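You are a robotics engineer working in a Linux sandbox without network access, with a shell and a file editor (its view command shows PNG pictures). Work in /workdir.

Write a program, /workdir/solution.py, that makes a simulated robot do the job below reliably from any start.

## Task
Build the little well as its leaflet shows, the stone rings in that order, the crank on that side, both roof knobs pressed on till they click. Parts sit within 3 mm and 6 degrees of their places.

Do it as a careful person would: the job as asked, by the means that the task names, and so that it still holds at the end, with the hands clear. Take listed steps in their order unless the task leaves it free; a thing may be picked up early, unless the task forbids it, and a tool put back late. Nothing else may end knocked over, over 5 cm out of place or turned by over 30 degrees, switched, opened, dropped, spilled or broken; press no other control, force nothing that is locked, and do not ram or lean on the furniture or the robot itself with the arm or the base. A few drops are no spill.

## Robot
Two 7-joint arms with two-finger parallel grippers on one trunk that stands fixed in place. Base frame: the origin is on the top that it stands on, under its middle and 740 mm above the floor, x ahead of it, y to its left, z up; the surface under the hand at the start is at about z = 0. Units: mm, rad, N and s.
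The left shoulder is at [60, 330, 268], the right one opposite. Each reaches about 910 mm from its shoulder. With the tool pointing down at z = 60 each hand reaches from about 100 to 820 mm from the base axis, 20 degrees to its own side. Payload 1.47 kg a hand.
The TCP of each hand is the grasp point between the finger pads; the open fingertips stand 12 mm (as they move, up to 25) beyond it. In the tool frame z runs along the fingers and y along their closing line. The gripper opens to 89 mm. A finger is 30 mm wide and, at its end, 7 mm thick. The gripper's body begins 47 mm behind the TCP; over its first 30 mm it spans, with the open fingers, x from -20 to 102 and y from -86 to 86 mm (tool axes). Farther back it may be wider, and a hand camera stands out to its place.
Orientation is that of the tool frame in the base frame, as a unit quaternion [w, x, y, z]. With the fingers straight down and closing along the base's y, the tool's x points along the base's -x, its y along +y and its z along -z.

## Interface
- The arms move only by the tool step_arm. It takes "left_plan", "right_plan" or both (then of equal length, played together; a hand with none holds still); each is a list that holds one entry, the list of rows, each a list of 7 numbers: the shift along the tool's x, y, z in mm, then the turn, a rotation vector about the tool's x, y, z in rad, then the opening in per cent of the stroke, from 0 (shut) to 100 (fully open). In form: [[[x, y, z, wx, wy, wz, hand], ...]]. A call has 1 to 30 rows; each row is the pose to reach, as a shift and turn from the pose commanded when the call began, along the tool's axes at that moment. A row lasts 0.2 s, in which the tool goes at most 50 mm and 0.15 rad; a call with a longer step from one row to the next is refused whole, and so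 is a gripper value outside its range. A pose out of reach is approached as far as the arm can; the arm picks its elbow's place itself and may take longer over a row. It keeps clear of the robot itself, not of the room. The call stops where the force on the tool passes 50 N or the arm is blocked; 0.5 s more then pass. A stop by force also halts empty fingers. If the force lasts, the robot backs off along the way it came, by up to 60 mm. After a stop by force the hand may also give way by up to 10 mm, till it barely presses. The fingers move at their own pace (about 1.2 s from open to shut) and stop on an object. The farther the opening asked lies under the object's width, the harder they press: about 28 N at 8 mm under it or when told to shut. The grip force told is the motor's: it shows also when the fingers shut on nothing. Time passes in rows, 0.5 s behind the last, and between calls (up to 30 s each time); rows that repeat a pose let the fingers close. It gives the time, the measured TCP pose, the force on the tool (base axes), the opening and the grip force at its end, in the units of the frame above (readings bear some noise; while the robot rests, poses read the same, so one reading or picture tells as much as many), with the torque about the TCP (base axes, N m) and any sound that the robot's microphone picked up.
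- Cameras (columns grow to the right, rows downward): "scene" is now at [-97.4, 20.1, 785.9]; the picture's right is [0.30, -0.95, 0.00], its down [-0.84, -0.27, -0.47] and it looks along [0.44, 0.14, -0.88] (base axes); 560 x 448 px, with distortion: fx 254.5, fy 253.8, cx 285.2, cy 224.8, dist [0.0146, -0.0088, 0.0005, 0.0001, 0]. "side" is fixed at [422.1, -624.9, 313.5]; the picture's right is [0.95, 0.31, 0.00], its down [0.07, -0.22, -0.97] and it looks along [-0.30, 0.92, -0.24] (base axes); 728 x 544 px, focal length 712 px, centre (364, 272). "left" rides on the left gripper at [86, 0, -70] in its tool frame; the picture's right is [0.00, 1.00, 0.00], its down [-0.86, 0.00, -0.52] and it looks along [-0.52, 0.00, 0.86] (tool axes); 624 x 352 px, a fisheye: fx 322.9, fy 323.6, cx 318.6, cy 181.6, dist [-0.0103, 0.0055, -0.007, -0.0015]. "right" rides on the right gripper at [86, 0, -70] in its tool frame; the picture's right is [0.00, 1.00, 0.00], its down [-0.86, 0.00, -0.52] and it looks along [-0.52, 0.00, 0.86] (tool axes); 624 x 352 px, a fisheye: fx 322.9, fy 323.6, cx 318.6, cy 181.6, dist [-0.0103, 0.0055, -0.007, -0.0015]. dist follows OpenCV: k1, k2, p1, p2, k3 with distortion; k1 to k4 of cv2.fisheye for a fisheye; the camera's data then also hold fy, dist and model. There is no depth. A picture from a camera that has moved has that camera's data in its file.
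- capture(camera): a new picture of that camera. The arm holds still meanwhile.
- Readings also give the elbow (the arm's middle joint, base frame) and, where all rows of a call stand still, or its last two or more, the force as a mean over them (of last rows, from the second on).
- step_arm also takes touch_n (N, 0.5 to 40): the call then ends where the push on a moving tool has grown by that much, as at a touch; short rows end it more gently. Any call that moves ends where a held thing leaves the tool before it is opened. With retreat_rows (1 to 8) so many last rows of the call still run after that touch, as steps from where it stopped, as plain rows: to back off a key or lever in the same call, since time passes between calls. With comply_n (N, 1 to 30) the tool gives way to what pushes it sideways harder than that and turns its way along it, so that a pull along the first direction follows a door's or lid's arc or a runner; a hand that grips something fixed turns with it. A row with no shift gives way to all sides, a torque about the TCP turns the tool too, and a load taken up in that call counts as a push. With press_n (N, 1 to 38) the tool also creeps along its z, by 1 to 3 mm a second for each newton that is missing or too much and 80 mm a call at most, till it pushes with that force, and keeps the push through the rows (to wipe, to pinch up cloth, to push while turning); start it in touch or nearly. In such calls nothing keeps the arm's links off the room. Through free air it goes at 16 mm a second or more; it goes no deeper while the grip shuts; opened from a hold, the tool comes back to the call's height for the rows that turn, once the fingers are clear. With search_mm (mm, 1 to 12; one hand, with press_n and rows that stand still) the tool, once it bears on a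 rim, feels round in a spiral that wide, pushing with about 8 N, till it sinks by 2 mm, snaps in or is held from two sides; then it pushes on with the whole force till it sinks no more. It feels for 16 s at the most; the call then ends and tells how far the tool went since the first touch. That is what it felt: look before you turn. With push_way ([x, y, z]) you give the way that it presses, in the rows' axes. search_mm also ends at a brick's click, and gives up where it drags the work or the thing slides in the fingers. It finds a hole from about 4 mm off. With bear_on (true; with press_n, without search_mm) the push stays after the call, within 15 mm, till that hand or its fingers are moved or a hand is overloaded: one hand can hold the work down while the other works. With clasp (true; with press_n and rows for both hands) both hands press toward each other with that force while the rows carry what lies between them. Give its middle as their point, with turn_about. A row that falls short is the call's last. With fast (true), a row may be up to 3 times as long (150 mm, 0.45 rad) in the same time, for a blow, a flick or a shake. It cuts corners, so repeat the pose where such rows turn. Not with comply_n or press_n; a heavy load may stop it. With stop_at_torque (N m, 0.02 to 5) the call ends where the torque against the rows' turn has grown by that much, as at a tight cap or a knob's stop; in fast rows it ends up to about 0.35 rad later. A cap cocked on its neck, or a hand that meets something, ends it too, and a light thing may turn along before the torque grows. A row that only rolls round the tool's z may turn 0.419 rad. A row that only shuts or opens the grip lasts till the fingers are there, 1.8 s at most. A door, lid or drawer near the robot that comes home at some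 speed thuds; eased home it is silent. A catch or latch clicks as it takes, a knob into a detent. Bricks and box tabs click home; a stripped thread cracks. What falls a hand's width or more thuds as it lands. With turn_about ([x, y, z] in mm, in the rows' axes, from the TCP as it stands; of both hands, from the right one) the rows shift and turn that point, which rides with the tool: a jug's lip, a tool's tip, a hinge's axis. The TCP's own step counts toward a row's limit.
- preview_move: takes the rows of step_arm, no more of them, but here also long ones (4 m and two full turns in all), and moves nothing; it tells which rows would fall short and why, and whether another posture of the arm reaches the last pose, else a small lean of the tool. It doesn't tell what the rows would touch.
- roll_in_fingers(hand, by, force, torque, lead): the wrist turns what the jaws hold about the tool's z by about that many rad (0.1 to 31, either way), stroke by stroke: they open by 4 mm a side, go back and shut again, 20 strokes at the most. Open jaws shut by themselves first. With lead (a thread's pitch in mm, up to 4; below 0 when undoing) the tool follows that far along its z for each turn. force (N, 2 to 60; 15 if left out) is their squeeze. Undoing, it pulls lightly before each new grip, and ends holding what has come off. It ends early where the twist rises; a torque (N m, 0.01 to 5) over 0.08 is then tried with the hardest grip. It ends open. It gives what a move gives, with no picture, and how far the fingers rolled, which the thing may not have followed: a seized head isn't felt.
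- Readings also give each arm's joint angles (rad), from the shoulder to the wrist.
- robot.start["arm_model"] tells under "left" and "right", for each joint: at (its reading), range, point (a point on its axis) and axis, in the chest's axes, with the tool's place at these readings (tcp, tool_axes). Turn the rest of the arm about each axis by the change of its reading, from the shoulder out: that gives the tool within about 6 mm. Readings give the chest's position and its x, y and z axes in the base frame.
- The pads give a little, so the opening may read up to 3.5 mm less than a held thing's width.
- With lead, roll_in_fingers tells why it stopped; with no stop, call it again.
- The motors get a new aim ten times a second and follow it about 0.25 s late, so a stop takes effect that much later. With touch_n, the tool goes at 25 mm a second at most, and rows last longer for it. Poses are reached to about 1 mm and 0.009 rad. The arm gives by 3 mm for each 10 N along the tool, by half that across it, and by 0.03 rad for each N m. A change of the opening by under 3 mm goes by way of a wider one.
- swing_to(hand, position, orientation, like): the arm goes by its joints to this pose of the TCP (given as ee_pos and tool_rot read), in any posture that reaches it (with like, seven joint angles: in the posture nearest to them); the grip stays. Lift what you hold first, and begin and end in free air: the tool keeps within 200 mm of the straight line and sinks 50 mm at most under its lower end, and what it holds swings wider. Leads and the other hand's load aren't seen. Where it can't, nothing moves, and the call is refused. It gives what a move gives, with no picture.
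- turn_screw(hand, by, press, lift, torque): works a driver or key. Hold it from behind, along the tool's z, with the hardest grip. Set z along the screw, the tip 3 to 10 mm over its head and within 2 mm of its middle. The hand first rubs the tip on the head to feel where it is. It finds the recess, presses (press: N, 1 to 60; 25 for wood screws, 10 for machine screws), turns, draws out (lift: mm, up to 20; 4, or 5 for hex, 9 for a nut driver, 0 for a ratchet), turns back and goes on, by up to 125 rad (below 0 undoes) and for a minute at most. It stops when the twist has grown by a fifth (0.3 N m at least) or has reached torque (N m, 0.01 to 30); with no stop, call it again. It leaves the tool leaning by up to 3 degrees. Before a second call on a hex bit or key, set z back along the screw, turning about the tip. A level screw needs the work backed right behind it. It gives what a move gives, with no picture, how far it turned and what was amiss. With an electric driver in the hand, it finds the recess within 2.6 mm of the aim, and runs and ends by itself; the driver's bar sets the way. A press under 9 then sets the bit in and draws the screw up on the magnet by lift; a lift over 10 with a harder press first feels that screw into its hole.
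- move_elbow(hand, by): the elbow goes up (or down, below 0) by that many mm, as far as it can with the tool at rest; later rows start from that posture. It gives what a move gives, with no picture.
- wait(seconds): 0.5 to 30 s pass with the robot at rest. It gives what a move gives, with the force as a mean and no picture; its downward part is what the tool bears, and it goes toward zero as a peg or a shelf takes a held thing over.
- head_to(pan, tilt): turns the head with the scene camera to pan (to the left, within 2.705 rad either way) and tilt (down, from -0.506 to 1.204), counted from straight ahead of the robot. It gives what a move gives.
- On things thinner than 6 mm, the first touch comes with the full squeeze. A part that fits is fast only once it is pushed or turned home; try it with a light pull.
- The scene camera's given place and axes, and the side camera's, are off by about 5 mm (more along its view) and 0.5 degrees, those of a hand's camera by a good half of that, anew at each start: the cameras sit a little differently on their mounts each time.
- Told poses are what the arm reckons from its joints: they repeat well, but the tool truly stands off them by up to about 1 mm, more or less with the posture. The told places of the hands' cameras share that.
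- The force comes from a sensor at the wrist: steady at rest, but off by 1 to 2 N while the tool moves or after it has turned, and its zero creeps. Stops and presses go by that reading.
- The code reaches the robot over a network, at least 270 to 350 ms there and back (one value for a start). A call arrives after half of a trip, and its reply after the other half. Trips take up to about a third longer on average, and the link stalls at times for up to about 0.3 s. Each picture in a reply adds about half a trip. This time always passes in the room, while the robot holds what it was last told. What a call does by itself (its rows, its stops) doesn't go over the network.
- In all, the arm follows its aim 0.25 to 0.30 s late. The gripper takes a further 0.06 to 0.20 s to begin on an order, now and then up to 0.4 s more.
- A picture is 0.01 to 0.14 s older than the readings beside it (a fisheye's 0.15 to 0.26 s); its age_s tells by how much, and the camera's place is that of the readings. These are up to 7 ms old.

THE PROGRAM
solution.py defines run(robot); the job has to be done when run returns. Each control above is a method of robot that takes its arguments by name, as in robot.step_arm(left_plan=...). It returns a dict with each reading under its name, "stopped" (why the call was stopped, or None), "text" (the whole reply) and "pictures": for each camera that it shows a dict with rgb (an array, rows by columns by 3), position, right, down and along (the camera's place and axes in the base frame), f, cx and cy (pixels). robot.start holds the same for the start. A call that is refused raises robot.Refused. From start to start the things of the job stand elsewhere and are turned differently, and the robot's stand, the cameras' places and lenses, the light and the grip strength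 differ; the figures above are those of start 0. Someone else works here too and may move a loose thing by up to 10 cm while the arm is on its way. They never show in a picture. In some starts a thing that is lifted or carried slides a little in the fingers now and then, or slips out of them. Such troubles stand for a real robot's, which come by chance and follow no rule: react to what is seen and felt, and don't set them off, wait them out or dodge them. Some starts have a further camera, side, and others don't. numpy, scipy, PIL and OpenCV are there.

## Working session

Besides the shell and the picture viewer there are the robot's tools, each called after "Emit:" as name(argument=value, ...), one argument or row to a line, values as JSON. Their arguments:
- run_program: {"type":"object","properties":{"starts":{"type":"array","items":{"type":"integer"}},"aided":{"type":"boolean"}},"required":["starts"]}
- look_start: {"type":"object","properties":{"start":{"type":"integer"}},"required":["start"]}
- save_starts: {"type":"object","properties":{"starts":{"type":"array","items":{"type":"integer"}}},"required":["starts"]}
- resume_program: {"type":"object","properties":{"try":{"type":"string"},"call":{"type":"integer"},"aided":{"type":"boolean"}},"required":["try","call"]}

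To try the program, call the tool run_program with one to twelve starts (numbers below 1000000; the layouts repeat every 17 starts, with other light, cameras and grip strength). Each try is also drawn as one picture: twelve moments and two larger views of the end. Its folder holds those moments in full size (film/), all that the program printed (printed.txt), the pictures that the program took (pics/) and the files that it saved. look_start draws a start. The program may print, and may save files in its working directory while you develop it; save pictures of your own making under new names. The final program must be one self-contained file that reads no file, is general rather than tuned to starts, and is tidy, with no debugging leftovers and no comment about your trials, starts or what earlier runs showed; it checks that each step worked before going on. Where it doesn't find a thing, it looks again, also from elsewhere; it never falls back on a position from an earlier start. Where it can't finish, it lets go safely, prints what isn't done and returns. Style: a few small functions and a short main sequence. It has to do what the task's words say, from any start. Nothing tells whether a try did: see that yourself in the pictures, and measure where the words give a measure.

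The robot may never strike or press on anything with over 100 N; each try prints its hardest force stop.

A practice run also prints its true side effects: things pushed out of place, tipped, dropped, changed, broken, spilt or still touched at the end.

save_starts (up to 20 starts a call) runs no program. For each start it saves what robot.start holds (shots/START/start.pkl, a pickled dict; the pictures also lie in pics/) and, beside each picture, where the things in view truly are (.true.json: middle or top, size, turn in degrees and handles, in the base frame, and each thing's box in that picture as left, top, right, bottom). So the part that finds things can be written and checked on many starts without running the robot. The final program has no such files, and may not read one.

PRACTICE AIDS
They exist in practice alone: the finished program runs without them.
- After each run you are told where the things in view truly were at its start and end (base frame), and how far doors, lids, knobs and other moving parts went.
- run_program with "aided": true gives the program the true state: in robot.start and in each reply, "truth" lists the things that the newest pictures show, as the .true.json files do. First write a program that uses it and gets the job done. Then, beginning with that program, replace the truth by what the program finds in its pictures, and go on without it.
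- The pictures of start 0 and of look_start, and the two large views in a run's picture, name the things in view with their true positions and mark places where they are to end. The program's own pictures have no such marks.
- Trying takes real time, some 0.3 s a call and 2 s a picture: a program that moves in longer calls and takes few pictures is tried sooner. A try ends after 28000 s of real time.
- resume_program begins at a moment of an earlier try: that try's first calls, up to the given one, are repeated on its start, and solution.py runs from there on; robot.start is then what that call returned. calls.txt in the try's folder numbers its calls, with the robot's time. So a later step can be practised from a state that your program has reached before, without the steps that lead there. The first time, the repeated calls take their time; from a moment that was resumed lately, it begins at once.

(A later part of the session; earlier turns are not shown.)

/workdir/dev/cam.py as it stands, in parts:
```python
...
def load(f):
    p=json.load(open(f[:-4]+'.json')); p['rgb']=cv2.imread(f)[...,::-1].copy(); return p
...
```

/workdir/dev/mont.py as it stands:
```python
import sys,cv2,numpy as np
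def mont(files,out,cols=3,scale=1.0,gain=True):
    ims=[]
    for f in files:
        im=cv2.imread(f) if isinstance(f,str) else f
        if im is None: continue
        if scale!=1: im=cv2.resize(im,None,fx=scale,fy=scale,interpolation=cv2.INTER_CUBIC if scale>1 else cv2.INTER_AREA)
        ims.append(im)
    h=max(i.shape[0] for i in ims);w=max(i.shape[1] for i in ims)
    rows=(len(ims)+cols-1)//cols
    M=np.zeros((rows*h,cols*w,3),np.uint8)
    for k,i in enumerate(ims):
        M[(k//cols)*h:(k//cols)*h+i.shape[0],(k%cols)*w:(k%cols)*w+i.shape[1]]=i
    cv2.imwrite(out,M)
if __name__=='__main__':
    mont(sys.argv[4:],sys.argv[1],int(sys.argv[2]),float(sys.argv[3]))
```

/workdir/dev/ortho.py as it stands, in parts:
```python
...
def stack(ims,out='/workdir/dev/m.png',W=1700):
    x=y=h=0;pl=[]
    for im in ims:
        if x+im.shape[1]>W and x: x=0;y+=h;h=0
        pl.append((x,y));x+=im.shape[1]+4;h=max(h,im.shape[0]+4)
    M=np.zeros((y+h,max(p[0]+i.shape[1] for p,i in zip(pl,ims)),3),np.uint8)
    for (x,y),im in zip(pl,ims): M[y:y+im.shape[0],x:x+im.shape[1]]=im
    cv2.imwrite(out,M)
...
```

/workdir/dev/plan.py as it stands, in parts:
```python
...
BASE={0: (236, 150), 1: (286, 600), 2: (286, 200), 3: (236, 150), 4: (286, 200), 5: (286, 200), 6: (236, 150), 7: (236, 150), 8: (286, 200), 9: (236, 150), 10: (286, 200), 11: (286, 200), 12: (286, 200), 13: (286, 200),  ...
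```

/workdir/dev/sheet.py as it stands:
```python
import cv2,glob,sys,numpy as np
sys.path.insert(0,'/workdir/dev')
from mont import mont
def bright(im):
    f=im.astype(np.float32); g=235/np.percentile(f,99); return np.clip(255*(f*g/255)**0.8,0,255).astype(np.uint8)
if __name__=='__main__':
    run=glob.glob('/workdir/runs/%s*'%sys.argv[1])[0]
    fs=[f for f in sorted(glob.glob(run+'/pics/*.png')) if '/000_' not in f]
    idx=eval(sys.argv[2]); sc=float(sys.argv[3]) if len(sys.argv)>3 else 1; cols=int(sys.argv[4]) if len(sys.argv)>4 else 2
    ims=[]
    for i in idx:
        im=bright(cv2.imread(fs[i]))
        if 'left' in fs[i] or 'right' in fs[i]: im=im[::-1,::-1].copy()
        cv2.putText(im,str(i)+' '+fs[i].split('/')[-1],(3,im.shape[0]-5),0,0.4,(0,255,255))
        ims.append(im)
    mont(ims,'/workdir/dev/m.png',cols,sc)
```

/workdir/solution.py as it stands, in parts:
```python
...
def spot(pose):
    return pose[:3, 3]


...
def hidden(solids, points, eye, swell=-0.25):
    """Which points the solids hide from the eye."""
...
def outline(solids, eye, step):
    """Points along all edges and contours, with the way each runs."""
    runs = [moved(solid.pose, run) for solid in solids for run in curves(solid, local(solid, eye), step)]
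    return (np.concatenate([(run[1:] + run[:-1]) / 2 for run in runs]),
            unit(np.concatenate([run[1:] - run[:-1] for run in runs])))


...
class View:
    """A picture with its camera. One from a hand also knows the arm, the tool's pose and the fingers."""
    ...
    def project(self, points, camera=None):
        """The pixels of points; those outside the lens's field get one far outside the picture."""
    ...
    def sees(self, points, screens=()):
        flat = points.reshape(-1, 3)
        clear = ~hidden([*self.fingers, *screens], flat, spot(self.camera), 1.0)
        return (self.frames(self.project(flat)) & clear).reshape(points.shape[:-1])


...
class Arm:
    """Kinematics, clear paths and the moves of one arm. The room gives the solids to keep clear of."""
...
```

Emit:
run_program(
  starts=[1,2,3,4,5,6,7,8],
  aided=true,
)

```text
start 1: the program ran to its end; ended at 45 s after 25 calls; force stops 0; side effects: none; picture: runs/008_start1/film.png
truly, at the start (base frame, mm): grey stone ring middle [269.0, 329.0, 6.0], turned 140.0 degrees; cream stone ring middle [81.0, 432.0, 6.0], turned -8.0 degrees; grey stone ring middle [398.0, 460.0, 6.0], turned -7.0 degrees; red stone ring middle [126.0, 646.0, 6.0], turned -107.0 degrees; well post middle [271.0, 723.0, 84.0], turned 176.0 degrees; well post middle [331.0, 719.0, 84.0], turned 176.0 degrees; windlass middle [429.0, 578.0, 6.0], turned -62.0 degrees; tie beam middle [257.0, 842.0, 5.0], turned 13.0 degrees; well roof middle [419.0, 812.0, 18.0], turned 8.0 degrees; toy pail middle [384.0, 322.0, 17.0], turned -105.0 degrees; roof knob middle [431.0, 704.0, 9.0], turned 125.0 degrees; roof knob middle [500.0, 475.0, 9.0], turned 139.0 degrees; gas ring middle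 [346.0, -40.0, 42.0], turned -90.0 degrees; burner crown middle [456.0, 125.0, 11.0], turned -20.0 degrees; pan support middle [301.0, 175.0, 25.0], turned 92.0 degrees; gas ring leaflet middle [630.0, -40.0, 133.0], turned -90.0 degrees
truly, at the end (base frame, mm): grey stone ring middle [269.0, 329.0, 6.0], turned 140.0 degrees; cream stone ring middle [81.0, 432.0, 6.0], turned -8.0 degrees; grey stone ring middle [398.0, 460.0, 6.0], turned -7.0 degrees; red stone ring middle [126.0, 646.0, 6.0], turned -107.0 degrees; well post middle [271.0, 723.0, 84.0], turned 176.0 degrees; well post middle [331.0, 719.0, 84.0], turned 176.0 degrees; windlass middle [429.0, 578.0, 6.0], turned -62.0 degrees; tie beam middle [257.0, 842.0, 5.0], turned 13.0 degrees; well roof middle [419.0, 812.0, 18.0], turned 8.0 degrees; toy pail middle [384.0, 322.0, 17.0], turned -105.0 degrees; roof knob middle [431.0, 704.0, 9.0], turned 125.0 degrees; roof knob middle [500.0, 475.0, 9.0], turned 139.0 degrees; well leaflet middle [633.0, 605.0, 133.0], turned -90.0 degrees; well base middle [286.0, 600.0, 30.0], turned -90.0 degrees; tall peg middle [370.0, -443.0, 62.0], turned 90.0 degrees; burner cap middle [456.0, 215.0, 7.0], turned 90.0 degrees

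start 2: the program ran to its end; ended at 49 s after 24 calls; force stops 0; side effects: none; picture: runs/008_start2/film.png
truly, at the start (base frame, mm): grey stone ring middle [376.0, 60.0, 6.0], turned -15.0 degrees; cream stone ring middle [170.0, 302.0, 6.0], turned -48.0 degrees; grey stone ring middle [413.0, -27.0, 6.0], turned 144.0 degrees; red stone ring middle [174.0, 96.0, 6.0], turned -31.0 degrees; well post middle [268.0, 327.0, 84.0], turned -171.0 degrees; well post middle [328.0, 336.0, 84.0], turned -171.0 degrees; windlass middle [442.0, 204.0, 6.0], turned -96.0 degrees; tie beam middle [451.0, 362.0, 5.0], turned -177.0 degrees; well roof middle [419.0, 452.0, 18.0], turned 14.0 degrees; toy pail middle [491.0, 49.0, 17.0], turned 3.0 degrees; roof knob middle [482.0, -22.0, 9.0], turned 129.0 degrees; roof knob middle [372.0, 194.0, 9.0], turned 6.0 degrees; burner cap middle [456.0, -185.0, 7.0], turned 90.0 degrees; pan support middle [301.0, -225.0, 25.0], turned 92.0 degrees; post block middle [299.0, 325.0, 12.0], turned 99.0 degrees; well leaflet middle [630.0, 200.0, 133.0], turned -90.0 degrees
truly, at the end (base frame, mm): grey stone ring middle [376.0, 60.0, 6.0], turned -15.0 degrees; cream stone ring middle [170.0, 302.0, 6.0], turned -48.0 degrees; grey stone ring middle [413.0, -27.0, 6.0], turned 144.0 degrees; red stone ring middle [174.0, 96.0, 6.0], turned -31.0 degrees; well post middle [268.0, 327.0, 84.0], turned -171.0 degrees; well post middle [328.0, 336.0, 84.0], turned -171.0 degrees; windlass middle [442.0, 204.0, 6.0], turned -96.0 degrees; tie beam middle [451.0, 362.0, 5.0], turned -177.0 degrees; well roof middle [419.0, 452.0, 18.0], turned 14.0 degrees; toy pail middle [491.0, 49.0, 17.0],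 turned 3.0 degrees; roof knob middle [482.0, -22.0, 9.0], turned 129.0 degrees; roof knob middle [372.0, 194.0, 9.0], turned 6.0 degrees; well leaflet middle [630.0, 200.0, 133.0], turned -90.0 degrees; well base middle [286.0, 200.0, 30.0], turned -90.0 degrees; burner cap middle [456.0, -185.0, 7.0], turned 90.0 degrees; gas ring middle [346.0, -440.0, 42.0], turned -90.0 degrees

start 3: the program ran to its end; ended at 42 s after 22 calls; force stops 0; side effects: none; picture: runs/008_start3/film.png
truly, at the start (base frame, mm): grey stone ring middle [278.0, -135.0, 6.0], turned -48.0 degrees; cream stone ring middle [263.0, -24.0, 6.0], turned 38.0 degrees; grey stone ring middle [103.0, 43.0, 6.0], turned 83.0 degrees; red stone ring middle [116.0, -134.0, 6.0], turned -90.0 degrees; well post middle [200.0, 332.0, 84.0], turned 173.0 degrees; well post middle [260.0, 325.0, 84.0], turned 173.0 degrees; windlass middle [380.0, 72.0, 6.0], turned -77.0 degrees; tie beam middle [181.0, 399.0, 5.0], turned 0.0 degrees; well roof middle [392.0, 324.0, 18.0], turned -102.0 degrees; toy pail middle [425.0, -41.0, 17.0], turned -54.0 degrees; roof knob middle [126.0, 121.0, 9.0], turned -34.0 degrees; roof knob middle [475.0, -133.0, 9.0], turned -55.0 degrees; well leaflet middle [568.0, 146.0, 133.0], turned -87.0 degrees; well base middle [236.0, 150.0, 30.0], turned -90.0 degrees; burner cap middle [406.0, -235.0, 7.0], turned 90.0 degrees; pan support middle [251.0, -275.0, 25.0], turned 92.0 degrees
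truly, at the end (base frame, mm): grey stone ring middle [278.0, -135.0, 6.0], turned -48.0 degrees; cream stone ring middle [263.0, -24.0, 6.0], turned 38.0 degrees; grey stone ring middle [103.0, 43.0, 6.0], turned 83.0 degrees; red stone ring middle [116.0, -134.0, 6.0], turned -90.0 degrees; well post middle [200.0, 332.0, 84.0], turned 173.0 degrees; well post middle [260.0, 325.0, 84.0], turned 173.0 degrees; windlass middle [380.0, 72.0, 6.0], turned -77.0 degrees; tie beam middle [181.0, 399.0, 5.0], turned 0.0 degrees; well roof middle [392.0, 324.0, 18.0], turned -102.0 degrees; toy pail middle [425.0, -41.0, 17.0], turned -54.0 degrees; roof knob middle [126.0, 121.0, 9.0], turned -34.0 degrees; roof knob middle [475.0, -133.0, 9.0], turned -55.0 degrees; well leaflet middle [568.0, 146.0, 133.0], turned -87.0 degrees; well base middle [236.0, 150.0, 30.0], turned -90.0 degrees; burner cap middle [406.0, -235.0, 7.0], turned 90.0 degrees; gas ring middle [296.0, -490.0, 42.0], turned -90.0 degrees

start 4: the program ran to its end; ended at 50 s after 23 calls; force stops 0; side effects: none; picture: runs/008_start4/film.png
truly, at the start (base frame, mm): grey stone ring middle [260.0, 63.0, 6.0], turned -99.0 degrees; cream stone ring middle [136.0, 224.0, 6.0], turned 173.0 degrees; grey stone ring middle [458.0, -31.0, 6.0], turned 145.0 degrees; red stone ring middle [361.0, -31.0, 6.0], turned 111.0 degrees; well post middle [181.0, 345.0, 84.0], turned 164.0 degrees; well post middle [239.0, 328.0, 84.0], turned 164.0 degrees; windlass middle [434.0, 108.0, 6.0], turned -103.0 degrees; tie beam middle [425.0, 290.0, 5.0], turned 11.0 degrees; well roof middle [413.0, 441.0, 18.0], turned 149.0 degrees; toy pail middle [141.0, -9.0, 17.0],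 turned 71.0 degrees; roof knob middle [463.0, -113.0, 9.0], turned -179.0 degrees; roof knob middle [166.0, 78.0, 9.0], turned -96.0 degrees; burner cap middle [456.0, -185.0, 7.0], turned 90.0 degrees; well base middle [286.0, 200.0, 30.0], turned -90.0 degrees; well leaflet middle [618.0, 203.0, 133.0], turned -92.0 degrees; burner crown middle [456.0, -275.0, 11.0], turned -20.0 degrees
truly, at the end (base frame, mm): grey stone ring middle [260.0, 63.0, 6.0], turned -99.0 degrees; cream stone ring middle [136.0, 224.0, 6.0], turned 173.0 degrees; grey stone ring middle [458.0, -31.0, 6.0], turned 145.0 degrees; red stone ring middle [361.0, -31.0, 6.0], turned 111.0 degrees; well post middle [181.0, 345.0, 84.0], turned 164.0 degrees; well post middle [239.0, 328.0, 84.0], turned 164.0 degrees; windlass middle [434.0, 108.0, 6.0], turned -103.0 degrees; tie beam middle [425.0, 290.0, 5.0], turned 11.0 degrees; well roof middle [413.0, 441.0, 18.0], turned 149.0 degrees; toy pail middle [141.0, -9.0, 17.0], turned 71.0 degrees; roof knob middle [463.0, -113.0, 9.0], turned -179.0 degrees; roof knob middle [166.0, 78.0, 9.0], turned -96.0 degrees; well leaflet middle [618.0, 203.0, 133.0], turned -92.0 degrees; well base middle [286.0, 200.0, 30.0], turned -90.0 degrees; burner cap middle [456.0, -185.0, 7.0], turned 90.0 degrees; gas ring middle [346.0, -440.0, 42.0], turned -90.0 degrees

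start 5: the program ran to its end; ended at 51 s after 22 calls; force stops 0; side effects: none; picture: runs/008_start5/film.png
truly, at the start (base frame, mm): grey stone ring middle [491.0, -50.0, 6.0], turned 48.0 degrees; cream stone ring middle [161.0, 348.0, 6.0], turned 8.0 degrees; grey stone ring middle [423.0, 337.0, 6.0], turned 42.0 degrees; red stone ring middle [187.0, 40.0, 6.0], turned -28.0 degrees; well post middle [271.0, 352.0, 84.0], turned -171.0 degrees; well post middle [331.0, 361.0, 84.0], turned -171.0 degrees; windlass middle [437.0, 114.0, 6.0], turned -90.0 degrees; tie beam middle [380.0, 218.0, 5.0], turned 87.0 degrees; well roof middle [371.0, 461.0, 18.0], turned -29.0 degrees; toy pail middle [290.0, 56.0, 17.0], turned -83.0 degrees; roof knob middle [330.0, 63.0, 9.0], turned 178.0 degrees; roof knob middle [344.0, 10.0, 9.0], turned 54.0 degrees; well leaflet middle [592.0, 288.0, 133.0], turned -86.0 degrees; well base middle [286.0, 200.0, 30.0], turned -90.0 degrees; post block middle [302.0, 350.0, 12.0], turned 99.0 degrees; burner cap middle [456.0, -185.0, 7.0], turned 90.0 degrees
truly, at the end (base frame, mm): grey stone ring middle [491.0, -50.0, 6.0], turned 48.0 degrees; cream stone ring middle [161.0, 348.0, 6.0], turned 8.0 degrees; grey stone ring middle [423.0, 337.0, 6.0], turned 42.0 degrees; red stone ring middle [187.0, 40.0, 6.0], turned -28.0 degrees; well post middle [271.0, 352.0, 84.0], turned -171.0 degrees; well post middle [331.0, 361.0, 84.0], turned -171.0 degrees; windlass middle [437.0, 114.0, 6.0], turned -90.0 degrees; tie beam middle [380.0, 218.0, 5.0], turned 87.0 degrees; well roof middle [371.0, 461.0, 18.0], turned -29.0 degrees; toy pail middle [290.0, 56.0, 17.0], turned -83.0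 degrees; roof knob middle [330.0, 63.0, 9.0], turned 178.0 degrees; roof knob middle [344.0, 10.0, 9.0], turned 54.0 degrees; well leaflet middle [592.0, 288.0, 133.0], turned -86.0 degrees; well base middle [286.0, 200.0, 30.0], turned -90.0 degrees; post block middle [302.0, 350.0, 12.0], turned 99.0 degrees; gas ring middle [346.0, -440.0, 42.0], turned -90.0 degrees

start 6: the program ran to its end; ended at 35 s after 21 calls; force stops 0; side effects: none; picture: runs/008_start6/film.png
truly, at the start (base frame, mm): grey stone ring middle [194.0, -45.0, 6.0], turned 20.0 degrees; cream stone ring middle [122.0, 42.0, 6.0], turned 27.0 degrees; grey stone ring middle [310.0, -25.0, 6.0], turned 81.0 degrees; red stone ring middle [328.0, -111.0, 6.0], turned -36.0 degrees; well post middle [202.0, 336.0, 84.0], turned -174.0 degrees; well post middle [262.0, 342.0, 84.0], turned -174.0 degrees; windlass middle [435.0, 150.0, 6.0], turned -80.0 degrees; tie beam middle [363.0, 171.0, 5.0], turned -73.0 degrees; well roof middle [381.0, 331.0, 18.0], turned -96.0 degrees; toy pail middle [198.0, -112.0, 17.0], turned 94.0 degrees; roof knob middle [66.0, -102.0, 9.0], turned 84.0 degrees; roof knob middle [452.0, -90.0, 9.0], turned 109.0 degrees; well leaflet middle [581.0, 141.0, 133.0], turned -92.0 degrees; burner cap middle [406.0, -235.0, 7.0], turned 90.0 degrees; well base middle [236.0, 150.0, 30.0], turned -90.0 degrees; pan support middle [251.0, -275.0, 25.0], turned 92.0 degrees
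truly, at the end (base frame, mm): grey stone ring middle [194.0, -45.0, 6.0], turned 20.0 degrees; cream stone ring middle [122.0, 42.0, 6.0], turned 27.0 degrees; grey stone ring middle [310.0, -25.0, 6.0], turned 81.0 degrees; red stone ring middle [328.0, -111.0, 6.0], turned -36.0 degrees; well post middle [202.0, 336.0, 84.0], turned -174.0 degrees; well post middle [262.0, 342.0, 84.0], turned -174.0 degrees; windlass middle [435.0, 150.0, 6.0], turned -80.0 degrees; tie beam middle [363.0, 171.0, 5.0], turned -73.0 degrees; well roof middle [381.0, 331.0, 18.0], turned -96.0 degrees; toy pail middle [198.0, -112.0, 17.0], turned 94.0 degrees; roof knob middle [66.0, -102.0, 9.0], turned 84.0 degrees; roof knob middle [452.0, -90.0, 9.0], turned 109.0 degrees; well leaflet middle [581.0, 141.0, 133.0], turned -92.0 degrees; well base middle [236.0, 150.0, 30.0], turned -90.0 degrees; burner cap middle [406.0, -235.0, 7.0], turned 90.0 degrees; gas ring middle [296.0, -490.0, 42.0], turned -90.0 degrees

start 7: the program ran to its end; ended at 46 s after 25 calls; force stops 0; side effects: none; picture: runs/008_start7/film.png
truly, at the start (base frame, mm): grey stone ring middle [290.0, -53.0, 6.0], turned 5.0 degrees; cream stone ring middle [97.0, 123.0, 6.0], turned -33.0 degrees; grey stone ring middle [338.0, 138.0, 6.0], turned -91.0 degrees; red stone ring middle [120.0, -113.0, 6.0], turned 173.0 degrees; well post middle [177.0, 277.0, 84.0], turned -179.0 degrees; well post middle [237.0, 278.0, 84.0], turned -179.0 degrees; windlass middle [396.0, 144.0, 6.0], turned -90.0 degrees; tie beam middle [447.0, 160.0, 5.0], turned 88.0 degrees; well roof middle [267.0, 383.0, 18.0], turned 20.0 degrees; toy pail middle [436.0, -53.0, 17.0],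 turned 63.0 degrees; roof knob middle [337.0, 31.0, 9.0], turned -166.0 degrees; roof knob middle [378.0, -16.0, 9.0], turned 145.0 degrees; well leaflet middle [580.0, 150.0, 133.0], turned -90.0 degrees; burner cap middle [406.0, -235.0, 7.0], turned 90.0 degrees; burner crown middle [406.0, -325.0, 11.0], turned -20.0 degrees; well base middle [236.0, 150.0, 30.0], turned -90.0 degrees
truly, at the end (base frame, mm): grey stone ring middle [290.0, -53.0, 6.0], turned 5.0 degrees; cream stone ring middle [97.0, 123.0, 6.0], turned -33.0 degrees; grey stone ring middle [338.0, 138.0, 6.0], turned -91.0 degrees; red stone ring middle [120.0, -113.0, 6.0], turned 173.0 degrees; well post middle [177.0, 277.0, 84.0], turned -179.0 degrees; well post middle [237.0, 278.0, 84.0], turned -179.0 degrees; windlass middle [396.0, 144.0, 6.0], turned -90.0 degrees; tie beam middle [447.0, 160.0, 5.0], turned 88.0 degrees; well roof middle [267.0, 383.0, 18.0], turned 20.0 degrees; toy pail middle [436.0, -53.0, 17.0], turned 63.0 degrees; roof knob middle [337.0, 31.0, 9.0], turned -166.0 degrees; roof knob middle [378.0, -16.0, 9.0], turned 145.0 degrees; well leaflet middle [580.0, 150.0, 133.0], turned -90.0 degrees; well base middle [236.0, 150.0, 30.0], turned -90.0 degrees; burner cap middle [406.0, -235.0, 7.0], turned 90.0 degrees; gas ring middle [296.0, -490.0, 42.0], turned -90.0 degrees

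start 8: the program ran to its end; ended at 48 s after 22 calls; force stops 0; side effects: none; picture: runs/008_start8/film.png
truly, at the start (base frame, mm): grey stone ring middle [406.0, 0.0, 6.0], turned 177.0 degrees; cream stone ring middle [209.0, 71.0, 6.0], turned -123.0 degrees; grey stone ring middle [437.0, -87.0, 6.0], turned -94.0 degrees; red stone ring middle [128.0, 48.0, 6.0], turned -176.0 degrees; well post middle [330.0, 346.0, 84.0], turned 178.0 degrees; well post middle [390.0, 344.0, 84.0], turned 178.0 degrees; windlass middle [453.0, 248.0, 6.0], turned -97.0 degrees; tie beam middle [392.0, 185.0, 5.0], turned 93.0 degrees; well roof middle [274.0, 450.0, 18.0], turned -9.0 degrees; toy pail middle [299.0, 16.0, 17.0], turned -119.0 degrees; roof knob middle [380.0, -70.0, 9.0], turned -13.0 degrees; roof knob middle [352.0, 71.0, 9.0], turned -70.0 degrees; post block middle [360.0, 339.0, 12.0], turned 88.0 degrees; well leaflet middle [625.0, 155.0, 133.0], turned -91.0 degrees; burner cap middle [456.0, -185.0, 7.0], turned 90.0 degrees; well base middle [286.0, 200.0, 30.0], turned -90.0 degrees
truly, at the end (base frame, mm): grey stone ring middle [406.0, 0.0, 6.0], turned 177.0 degrees; cream stone ring middle [209.0, 71.0, 6.0], turned -123.0 degrees; grey stone ring middle [437.0, -87.0, 6.0], turned -94.0 degrees; red stone ring middle [128.0, 48.0, 6.0], turned -176.0 degrees; well post middle [330.0, 346.0, 84.0], turned 178.0 degrees; well post middle [390.0, 344.0, 84.0], turned 178.0 degrees; windlass middle [453.0, 248.0, 6.0], turned -97.0 degrees; tie beam middle [392.0, 185.0, 5.0], turned 93.0 degrees; well roof middle [274.0, 450.0, 18.0], turned -9.0 degrees; toy pail middle [299.0, 16.0, 17.0], turned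 -119.0 degrees; roof knob middle [380.0, -70.0, 9.0], turned -13.0 degrees; roof knob middle [352.0, 71.0, 9.0], turned -70.0 degrees; well leaflet middle [625.0, 155.0, 133.0], turned -91.0 degrees; burner cap middle [456.0, -185.0, 7.0], turned 90.0 degrees; well base middle [286.0, 200.0, 30.0], turned -90.0 degrees; gas ring middle [346.0, -440.0, 42.0], turned -90.0 degrees
```

Emit:
run_program(
  starts=[9,10,11,12,13,14,15],
  aided=true,
)

```text
start 9: the program ran to its end; ended at 38 s after 21 calls; force stops 0; side effects: none; picture: runs/009_start9/film.png
truly, at the start (base frame, mm): grey stone ring middle [386.0, -2.0, 6.0], turned 102.0 degrees; cream stone ring middle [121.0, 8.0, 6.0], turned -17.0 degrees; grey stone ring middle [298.0, 19.0, 6.0], turned -71.0 degrees; red stone ring middle [216.0, -83.0, 6.0], turned 117.0 degrees; well post middle [200.0, 313.0, 84.0], turned -178.0 degrees; well post middle [260.0, 315.0, 84.0], turned -178.0 degrees; windlass middle [396.0, 144.0, 6.0], turned -90.0 degrees; tie beam middle [325.0, 239.0, 5.0], turned 89.0 degrees; well roof middle [375.0, 387.0, 18.0], turned -164.0 degrees; toy pail middle [413.0, 267.0, 17.0], turned 82.0 degrees; roof knob middle [138.0, 66.0, 9.0], turned 52.0 degrees; roof knob middle [154.0, -142.0, 9.0], turned -77.0 degrees; well leaflet middle [575.0, 156.0, 133.0], turned -91.0 degrees; post block middle [231.0, 308.0, 12.0], turned 92.0 degrees; burner cap middle [406.0, -235.0, 7.0], turned 90.0 degrees; well base middle [236.0, 150.0, 30.0], turned -90.0 degrees
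truly, at the end (base frame, mm): grey stone ring middle [386.0, -2.0, 6.0], turned 102.0 degrees; cream stone ring middle [121.0, 8.0, 6.0], turned -17.0 degrees; grey stone ring middle [298.0, 19.0, 6.0], turned -71.0 degrees; red stone ring middle [216.0, -83.0, 6.0], turned 117.0 degrees; well post middle [200.0, 313.0, 84.0], turned -178.0 degrees; well post middle [260.0, 315.0, 84.0], turned -178.0 degrees; windlass middle [396.0, 144.0, 6.0], turned -90.0 degrees; tie beam middle [325.0, 239.0, 5.0], turned 89.0 degrees; well roof middle [375.0, 387.0, 18.0], turned -164.0 degrees; toy pail middle [413.0, 267.0, 17.0], turned 82.0 degrees; roof knob middle [138.0, 66.0, 9.0], turned 52.0 degrees; roof knob middle [154.0, -142.0, 9.0], turned -77.0 degrees; well leaflet middle [575.0, 156.0, 133.0], turned -91.0 degrees; well base middle [236.0, 150.0, 30.0], turned -90.0 degrees; burner cap middle [406.0, -235.0, 7.0], turned 90.0 degrees; gas ring middle [296.0, -490.0, 42.0], turned -90.0 degrees

start 10: the program ran to its end; ended at 47 s after 22 calls; force stops 0; side effects: none; picture: runs/009_start10/film.png
truly, at the start (base frame, mm): grey stone ring middle [465.0, 11.0, 6.0], turned -56.0 degrees; cream stone ring middle [120.0, 94.0, 6.0], turned -15.0 degrees; grey stone ring middle [276.0, 40.0, 6.0], turned -65.0 degrees; red stone ring middle [329.0, -62.0, 6.0], turned -82.0 degrees; well post middle [196.0, 372.0, 84.0], turned -177.0 degrees; well post middle [256.0, 375.0, 84.0], turned -177.0 degrees; windlass middle [449.0, 208.0, 6.0], turned -89.0 degrees; tie beam middle [502.0, 178.0, 5.0], turned -86.0 degrees; well roof middle [358.0, 382.0, 18.0], turned 86.0 degrees; toy pail middle [411.0, 104.0, 17.0],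 turned -141.0 degrees; roof knob middle [196.0, -12.0, 9.0], turned 93.0 degrees; roof knob middle [385.0, 284.0, 9.0], turned -148.0 degrees; well leaflet middle [630.0, 200.0, 133.0], turned -90.0 degrees; burner cap middle [456.0, -185.0, 7.0], turned 90.0 degrees; pan support middle [301.0, -225.0, 25.0], turned 92.0 degrees; burner crown middle [456.0, -275.0, 11.0], turned -20.0 degrees
truly, at the end (base frame, mm): grey stone ring middle [465.0, 11.0, 6.0], turned -56.0 degrees; cream stone ring middle [120.0, 94.0, 6.0], turned -15.0 degrees; grey stone ring middle [276.0, 40.0, 6.0], turned -65.0 degrees; red stone ring middle [329.0, -62.0, 6.0], turned -82.0 degrees; well post middle [196.0, 372.0, 84.0], turned -177.0 degrees; well post middle [256.0, 375.0, 84.0], turned -177.0 degrees; windlass middle [449.0, 208.0, 6.0], turned -89.0 degrees; tie beam middle [502.0, 178.0, 5.0], turned -86.0 degrees; well roof middle [358.0, 382.0, 18.0], turned 86.0 degrees; toy pail middle [411.0, 104.0, 17.0], turned -141.0 degrees; roof knob middle [196.0, -12.0, 9.0], turned 93.0 degrees; roof knob middle [385.0, 284.0, 9.0], turned -148.0 degrees; well leaflet middle [630.0, 200.0, 133.0], turned -90.0 degrees; well base middle [286.0, 200.0, 30.0], turned -90.0 degrees; burner cap middle [456.0, -185.0, 7.0], turned 90.0 degrees; gas ring middle [346.0, -440.0, 42.0], turned -90.0 degrees

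start 11: the program ran to its end; ended at 44 s after 24 calls; force stops 0; side effects: none; picture: runs/009_start11/film.png
truly, at the start (base frame, mm): grey stone ring middle [359.0, -66.0, 6.0], turned -22.0 degrees; cream stone ring middle [160.0, 195.0, 6.0], turned -56.0 degrees; grey stone ring middle [335.0, 54.0, 6.0], turned 84.0 degrees; red stone ring middle [38.0, 93.0, 6.0], turned -11.0 degrees; well post middle [237.0, 330.0, 84.0], turned -176.0 degrees; well post middle [297.0, 334.0, 84.0], turned -176.0 degrees; windlass middle [432.0, 212.0, 6.0], turned -60.0 degrees; tie beam middle [436.0, 310.0, 5.0], turned 176.0 degrees; well roof middle [222.0, 428.0, 18.0], turned -17.0 degrees; toy pail middle [242.0, 15.0, 17.0], turned -59.0 degrees; roof knob middle [191.0, 98.0, 9.0], turned 128.0 degrees; roof knob middle [401.0, 18.0, 9.0], turned -67.0 degrees; post block middle [267.0, 326.0, 12.0], turned 94.0 degrees; burner cap middle [456.0, -185.0, 7.0], turned 90.0 degrees; pan support middle [301.0, -225.0, 25.0], turned 92.0 degrees; well base middle [286.0, 200.0, 30.0], turned -90.0 degrees
truly, at the end (base frame, mm): grey stone ring middle [359.0, -66.0, 6.0], turned -22.0 degrees; cream stone ring middle [160.0, 195.0, 6.0], turned -56.0 degrees; grey stone ring middle [335.0, 54.0, 6.0], turned 84.0 degrees; red stone ring middle [38.0, 93.0, 6.0], turned -11.0 degrees; well post middle [237.0, 330.0, 84.0], turned -176.0 degrees; well post middle [297.0, 334.0, 84.0], turned -176.0 degrees; windlass middle [432.0, 212.0, 6.0], turned -60.0 degrees; tie beam middle [436.0, 310.0, 5.0], turned 176.0 degrees; well roof middle [222.0, 428.0, 18.0], turned -17.0 degrees; toy pail middle [242.0, 15.0, 17.0], turned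 -59.0 degrees; roof knob middle [191.0, 98.0, 9.0], turned 128.0 degrees; roof knob middle [401.0, 18.0, 9.0], turned -67.0 degrees; well leaflet middle [638.0, 188.0, 133.0], turned -89.0 degrees; well base middle [286.0, 200.0, 30.0], turned -90.0 degrees; burner cap middle [456.0, -185.0, 7.0], turned 90.0 degrees; gas ring middle [346.0, -440.0, 42.0], turned -90.0 degrees

start 12: the program ran to its end; ended at 44 s after 23 calls; force stops 0; side effects: none; picture: runs/009_start12/film.png
truly, at the start (base frame, mm): grey stone ring middle [386.0, 43.0, 6.0], turned -53.0 degrees; cream stone ring middle [241.0, 3.0, 6.0], turned -90.0 degrees; grey stone ring middle [158.0, 336.0, 6.0], turned 80.0 degrees; red stone ring middle [387.0, 198.0, 6.0], turned -83.0 degrees; well post middle [248.0, 379.0, 84.0], turned -167.0 degrees; well post middle [307.0, 393.0, 84.0], turned -167.0 degrees; windlass middle [471.0, 116.0, 6.0], turned -90.0 degrees; tie beam middle [408.0, 319.0, 5.0], turned 134.0 degrees; well roof middle [423.0, 457.0, 18.0], turned -10.0 degrees; toy pail middle [335.0, -80.0, 17.0], turned -26.0 degrees; roof knob middle [222.0, 56.0, 9.0], turned 98.0 degrees; roof knob middle [182.0, -47.0, 9.0], turned 48.0 degrees; well leaflet middle [633.0, 203.0, 133.0], turned -90.0 degrees; well base middle [286.0, 200.0, 30.0], turned -90.0 degrees; post block middle [279.0, 380.0, 12.0], turned 103.0 degrees; burner cap middle [456.0, -185.0, 7.0], turned 90.0 degrees
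truly, at the end (base frame, mm): grey stone ring middle [386.0, 43.0, 6.0], turned -53.0 degrees; cream stone ring middle [241.0, 3.0, 6.0], turned -90.0 degrees; grey stone ring middle [158.0, 336.0, 6.0], turned 80.0 degrees; red stone ring middle [387.0, 198.0, 6.0], turned -83.0 degrees; well post middle [248.0, 379.0, 84.0], turned -167.0 degrees; well post middle [307.0, 393.0, 84.0], turned -167.0 degrees; windlass middle [471.0, 116.0, 6.0], turned -90.0 degrees; tie beam middle [408.0, 319.0, 5.0], turned 134.0 degrees; well roof middle [423.0, 457.0, 18.0], turned -10.0 degrees; toy pail middle [335.0, -80.0, 17.0], turned -26.0 degrees; roof knob middle [222.0, 56.0, 9.0], turned 98.0 degrees; roof knob middle [182.0, -47.0, 9.0], turned 48.0 degrees; well leaflet middle [633.0, 203.0, 133.0], turned -90.0 degrees; well base middle [286.0, 200.0, 30.0], turned -90.0 degrees; burner cap middle [456.0, -185.0, 7.0], turned 90.0 degrees; gas ring middle [346.0, -440.0, 42.0], turned -90.0 degrees

start 13: the program ran to its end; ended at 41 s after 23 calls; force stops 0; side effects: none; picture: runs/009_start13/film.png
truly, at the start (base frame, mm): grey stone ring middle [268.0, -70.0, 6.0], turned -19.0 degrees; cream stone ring middle [98.0, 155.0, 6.0], turned -177.0 degrees; grey stone ring middle [164.0, 367.0, 6.0], turned 66.0 degrees; red stone ring middle [339.0, 42.0, 6.0], turned 70.0 degrees; well post middle [237.0, 334.0, 84.0], turned 178.0 degrees; well post middle [297.0, 332.0, 84.0], turned 178.0 degrees; windlass middle [445.0, 132.0, 6.0], turned -89.0 degrees; tie beam middle [498.0, 326.0, 5.0], turned -81.0 degrees; well roof middle [352.0, 444.0, 18.0], turned 120.0 degrees; toy pail middle [385.0, 133.0, 17.0], turned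 -86.0 degrees; roof knob middle [379.0, 287.0, 9.0], turned 117.0 degrees; roof knob middle [480.0, -81.0, 9.0], turned -99.0 degrees; burner cap middle [456.0, -185.0, 7.0], turned 90.0 degrees; burner crown middle [456.0, -275.0, 11.0], turned -20.0 degrees; pan support middle [301.0, -225.0, 25.0], turned 92.0 degrees; well leaflet middle [636.0, 161.0, 133.0], turned -90.0 degrees
truly, at the end (base frame, mm): grey stone ring middle [268.0, -70.0, 6.0], turned -19.0 degrees; cream stone ring middle [98.0, 155.0, 6.0], turned -177.0 degrees; grey stone ring middle [164.0, 367.0, 6.0], turned 66.0 degrees; red stone ring middle [339.0, 42.0, 6.0], turned 70.0 degrees; well post middle [237.0, 334.0, 84.0], turned 178.0 degrees; well post middle [297.0, 332.0, 84.0], turned 178.0 degrees; windlass middle [445.0, 132.0, 6.0], turned -89.0 degrees; tie beam middle [498.0, 326.0, 5.0], turned -81.0 degrees; well roof middle [352.0, 444.0, 18.0], turned 120.0 degrees; toy pail middle [385.0, 133.0, 17.0], turned -86.0 degrees; roof knob middle [379.0, 287.0, 9.0], turned 117.0 degrees; roof knob middle [480.0, -81.0, 9.0], turned -99.0 degrees; well leaflet middle [636.0, 161.0, 133.0], turned -90.0 degrees; burner cap middle [456.0, -185.0, 7.0], turned 90.0 degrees; well base middle [286.0, 200.0, 30.0], turned -90.0 degrees; gas ring middle [346.0, -440.0, 42.0], turned -90.0 degrees

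start 14: the program ran to its end; ended at 42 s after 23 calls; force stops 0; side effects: none; picture: runs/009_start14/film.png
truly, at the start (base frame, mm): grey stone ring middle [465.0, 32.0, 6.0], turned -82.0 degrees; cream stone ring middle [137.0, 255.0, 6.0], turned -91.0 degrees; grey stone ring middle [130.0, 29.0, 6.0], turned -55.0 degrees; red stone ring middle [244.0, 93.0, 6.0], turned -176.0 degrees; well post middle [207.0, 385.0, 84.0], turned -149.0 degrees; well post middle [259.0, 416.0, 84.0], turned -149.0 degrees; windlass middle [466.0, 278.0, 6.0], turned -85.0 degrees; tie beam middle [480.0, 494.0, 5.0], turned 73.0 degrees; well roof middle [378.0, 485.0, 18.0], turned -100.0 degrees; toy pail middle [406.0, 90.0, 17.0], turned 100.0 degrees; roof knob middle [278.0, -7.0, 9.0], turned 48.0 degrees; roof knob middle [410.0, 194.0, 9.0], turned 89.0 degrees; burner cap middle [456.0, -135.0, 7.0], turned 90.0 degrees; post block middle [236.0, 395.0, 12.0], turned 121.0 degrees; well leaflet middle [631.0, 231.0, 133.0], turned -91.0 degrees; burner crown middle [456.0, -225.0, 11.0], turned -20.0 degrees
truly, at the end (base frame, mm): grey stone ring middle [465.0, 32.0, 6.0], turned -82.0 degrees; cream stone ring middle [137.0, 255.0, 6.0], turned -91.0 degrees; grey stone ring middle [130.0, 29.0, 6.0], turned -55.0 degrees; red stone ring middle [244.0, 93.0, 6.0], turned -176.0 degrees; well post middle [207.0, 385.0, 84.0], turned -149.0 degrees; well post middle [259.0, 416.0, 84.0], turned -149.0 degrees; windlass middle [466.0, 278.0, 6.0], turned -85.0 degrees; tie beam middle [480.0, 494.0, 5.0], turned 73.0 degrees; well roof middle [378.0, 485.0, 18.0], turned -100.0 degrees; toy pail middle [406.0, 90.0, 17.0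], turned 100.0 degrees; roof knob middle [278.0, -7.0, 9.0], turned 48.0 degrees; roof knob middle [410.0, 194.0, 9.0], turned 89.0 degrees; well leaflet middle [631.0, 231.0, 133.0], turned -91.0 degrees; burner cap middle [456.0, -135.0, 7.0], turned 90.0 degrees; well base middle [286.0, 250.0, 30.0], turned -90.0 degrees; gas ring middle [346.0, -390.0, 42.0], turned -90.0 degrees

start 15: the program ran to its end; ended at 48 s after 22 calls; force stops 0; side effects: none; picture: runs/009_start15/film.png
truly, at the start (base frame, mm): grey stone ring middle [270.0, -13.0, 6.0], turned -82.0 degrees; cream stone ring middle [343.0, 54.0, 6.0], turned -93.0 degrees; grey stone ring middle [127.0, 45.0, 6.0], turned -46.0 degrees; red stone ring middle [139.0, 147.0, 6.0], turned -90.0 degrees; well post middle [274.0, 363.0, 84.0], turned -172.0 degrees; well post middle [333.0, 372.0, 84.0], turned -172.0 degrees; windlass middle [411.0, 226.0, 6.0], turned -118.0 degrees; tie beam middle [491.0, 205.0, 5.0], turned 90.0 degrees; well roof middle [511.0, 467.0, 18.0], turned 20.0 degrees; toy pail middle [282.0, 79.0, 17.0], turned -19.0 degrees; roof knob middle [163.0, 320.0, 9.0], turned 5.0 degrees; roof knob middle [138.0, -18.0, 9.0], turned -150.0 degrees; well leaflet middle [622.0, 172.0, 133.0], turned -91.0 degrees; burner cap middle [456.0, -185.0, 7.0], turned 90.0 degrees; post block middle [305.0, 361.0, 12.0], turned 98.0 degrees; burner crown middle [456.0, -275.0, 11.0], turned -20.0 degrees
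truly, at the end (base frame, mm): grey stone ring middle [270.0, -13.0, 6.0], turned -82.0 degrees; cream stone ring middle [343.0, 54.0, 6.0], turned -93.0 degrees; grey stone ring middle [127.0, 45.0, 6.0], turned -46.0 degrees; red stone ring middle [139.0, 147.0, 6.0], turned -90.0 degrees; well post middle [274.0, 363.0, 84.0], turned -172.0 degrees; well post middle [333.0, 372.0, 84.0], turned -172.0 degrees; windlass middle [411.0, 226.0, 6.0], turned -118.0 degrees; tie beam middle [491.0, 205.0, 5.0], turned 90.0 degrees; well roof middle [511.0, 467.0, 18.0], turned 20.0 degrees; toy pail middle [282.0, 79.0, 17.0], turned -19.0 degrees; roof knob middle [163.0, 320.0, 9.0], turned 5.0 degrees; roof knob middle [138.0, -18.0, 9.0], turned -150.0 degrees; well leaflet middle [622.0, 172.0, 133.0], turned -91.0 degrees; burner cap middle [456.0, -185.0, 7.0], turned 90.0 degrees; well base middle [286.0, 200.0, 30.0], turned -90.0 degrees; gas ring middle [346.0, -440.0, 42.0], turned -90.0 degrees
```

```bash
cd /workdir
cat > dev/data.py <<'E'
import sys,glob,pickle,numpy as np,cv2
sys.path.insert(0,'/workdir'); sys.path.insert(0,'/workdir/dev')
import solution as S
from solution import *
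from plan import truth,BASE
from ortho import stack
from sheet import bright
np.set_printoptions(precision=2,suppress=True,linewidth=200)
class FakeRobot:
    class Refused(Exception): pass
    def __init__(s,start): s.start=start
def start(s): return pickle.load(open(f'/workdir/shots/{s}/start.pkl','rb'))
def raw(s): return pickle.load(open(sorted(glob.glob(f'/workdir/runs/00[789]_start{s}/data.pkl'))[-1],'rb'))
def views(s,room=None):
    arm=Arm(FakeRobot(start(s)),'left',room); out=[]
    for tag,pic,rd in raw(s):
        arm.reply=rd; v=View(pic,arm); v.tag=tag; out.append(v)
    return arm,out
def bgr(v): return bright(np.clip(v.rgb,0,255).astype(np.uint8)[...,::-1].copy())
def draw(im,v,solids,col=(0,0,255),sc=1,screens=()):
    eye=spot(v.camera); p,_=outline(solids,eye,1.0); ok=~hidden(solids,p,eye)&v.sees(p,screens)
    for x,y in (v.project(p[ok])+0.5)*sc-0.5:
        im[int(round(y)),int(round(x))]=col
    return im
E
python3 - <<'P'
import sys; sys.path.insert(0,'dev')
from data import *
ims=[]
for s in range(17):
    arm,V=views(s); L=[v for v in V if v.tag=='leaflet']; print(s,len(V),end='; ')
    im=bgr(L[1])[::-1,::-1][20:250,100:560].copy(); cv2.putText(im,str(s),(5,20),0,0.7,(0,0,255)); ims.append(im)
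stack(ims,W=1880)
P
```

```text
0 10; 1 10; 2 10; 3 10; 4 10; 5 10; 6 10; 7 10; 8 10; 9 10; 10 10; 11 10; 12 10; 13 10; 14 10; 15 10; 16 10; 
```

View /workdir/dev/m.png

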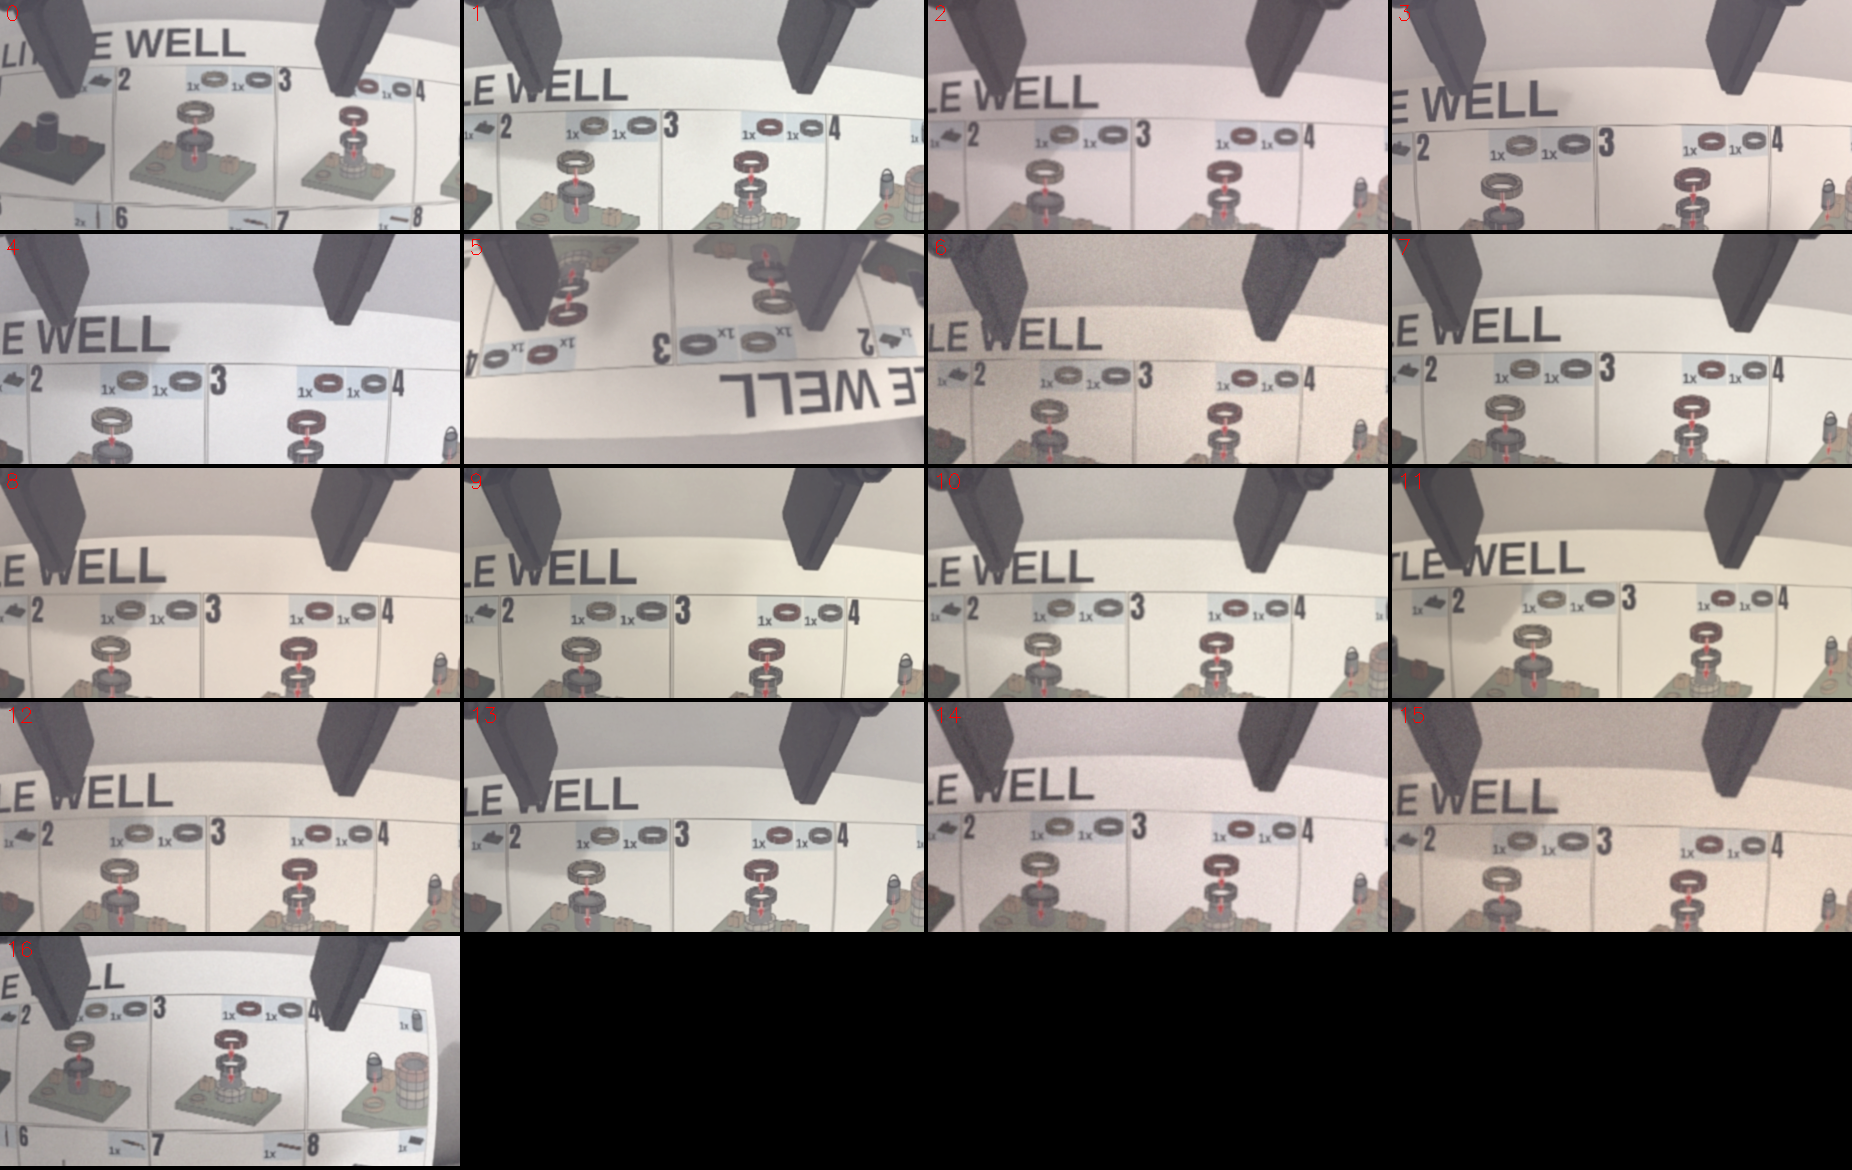

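```bash
cd /workdir && python3 - <<'P'
import sys; sys.path.insert(0,'dev')
from data import *
ims=[]
for s in range(17):
    arm,V=views(s); L=[v for v in V if v.tag=='leaflet']
    im=cv2.resize(bgr(L[2])[::-1,::-1][40:300,20:520],None,fx=0.72,fy=0.72,interpolation=cv2.INTER_AREA); cv2.putText(im,str(s),(5,20),0,0.7,(0,0,255)); ims.append(im)
stack(ims,W=1880)
P
```

```text
(no output)
```

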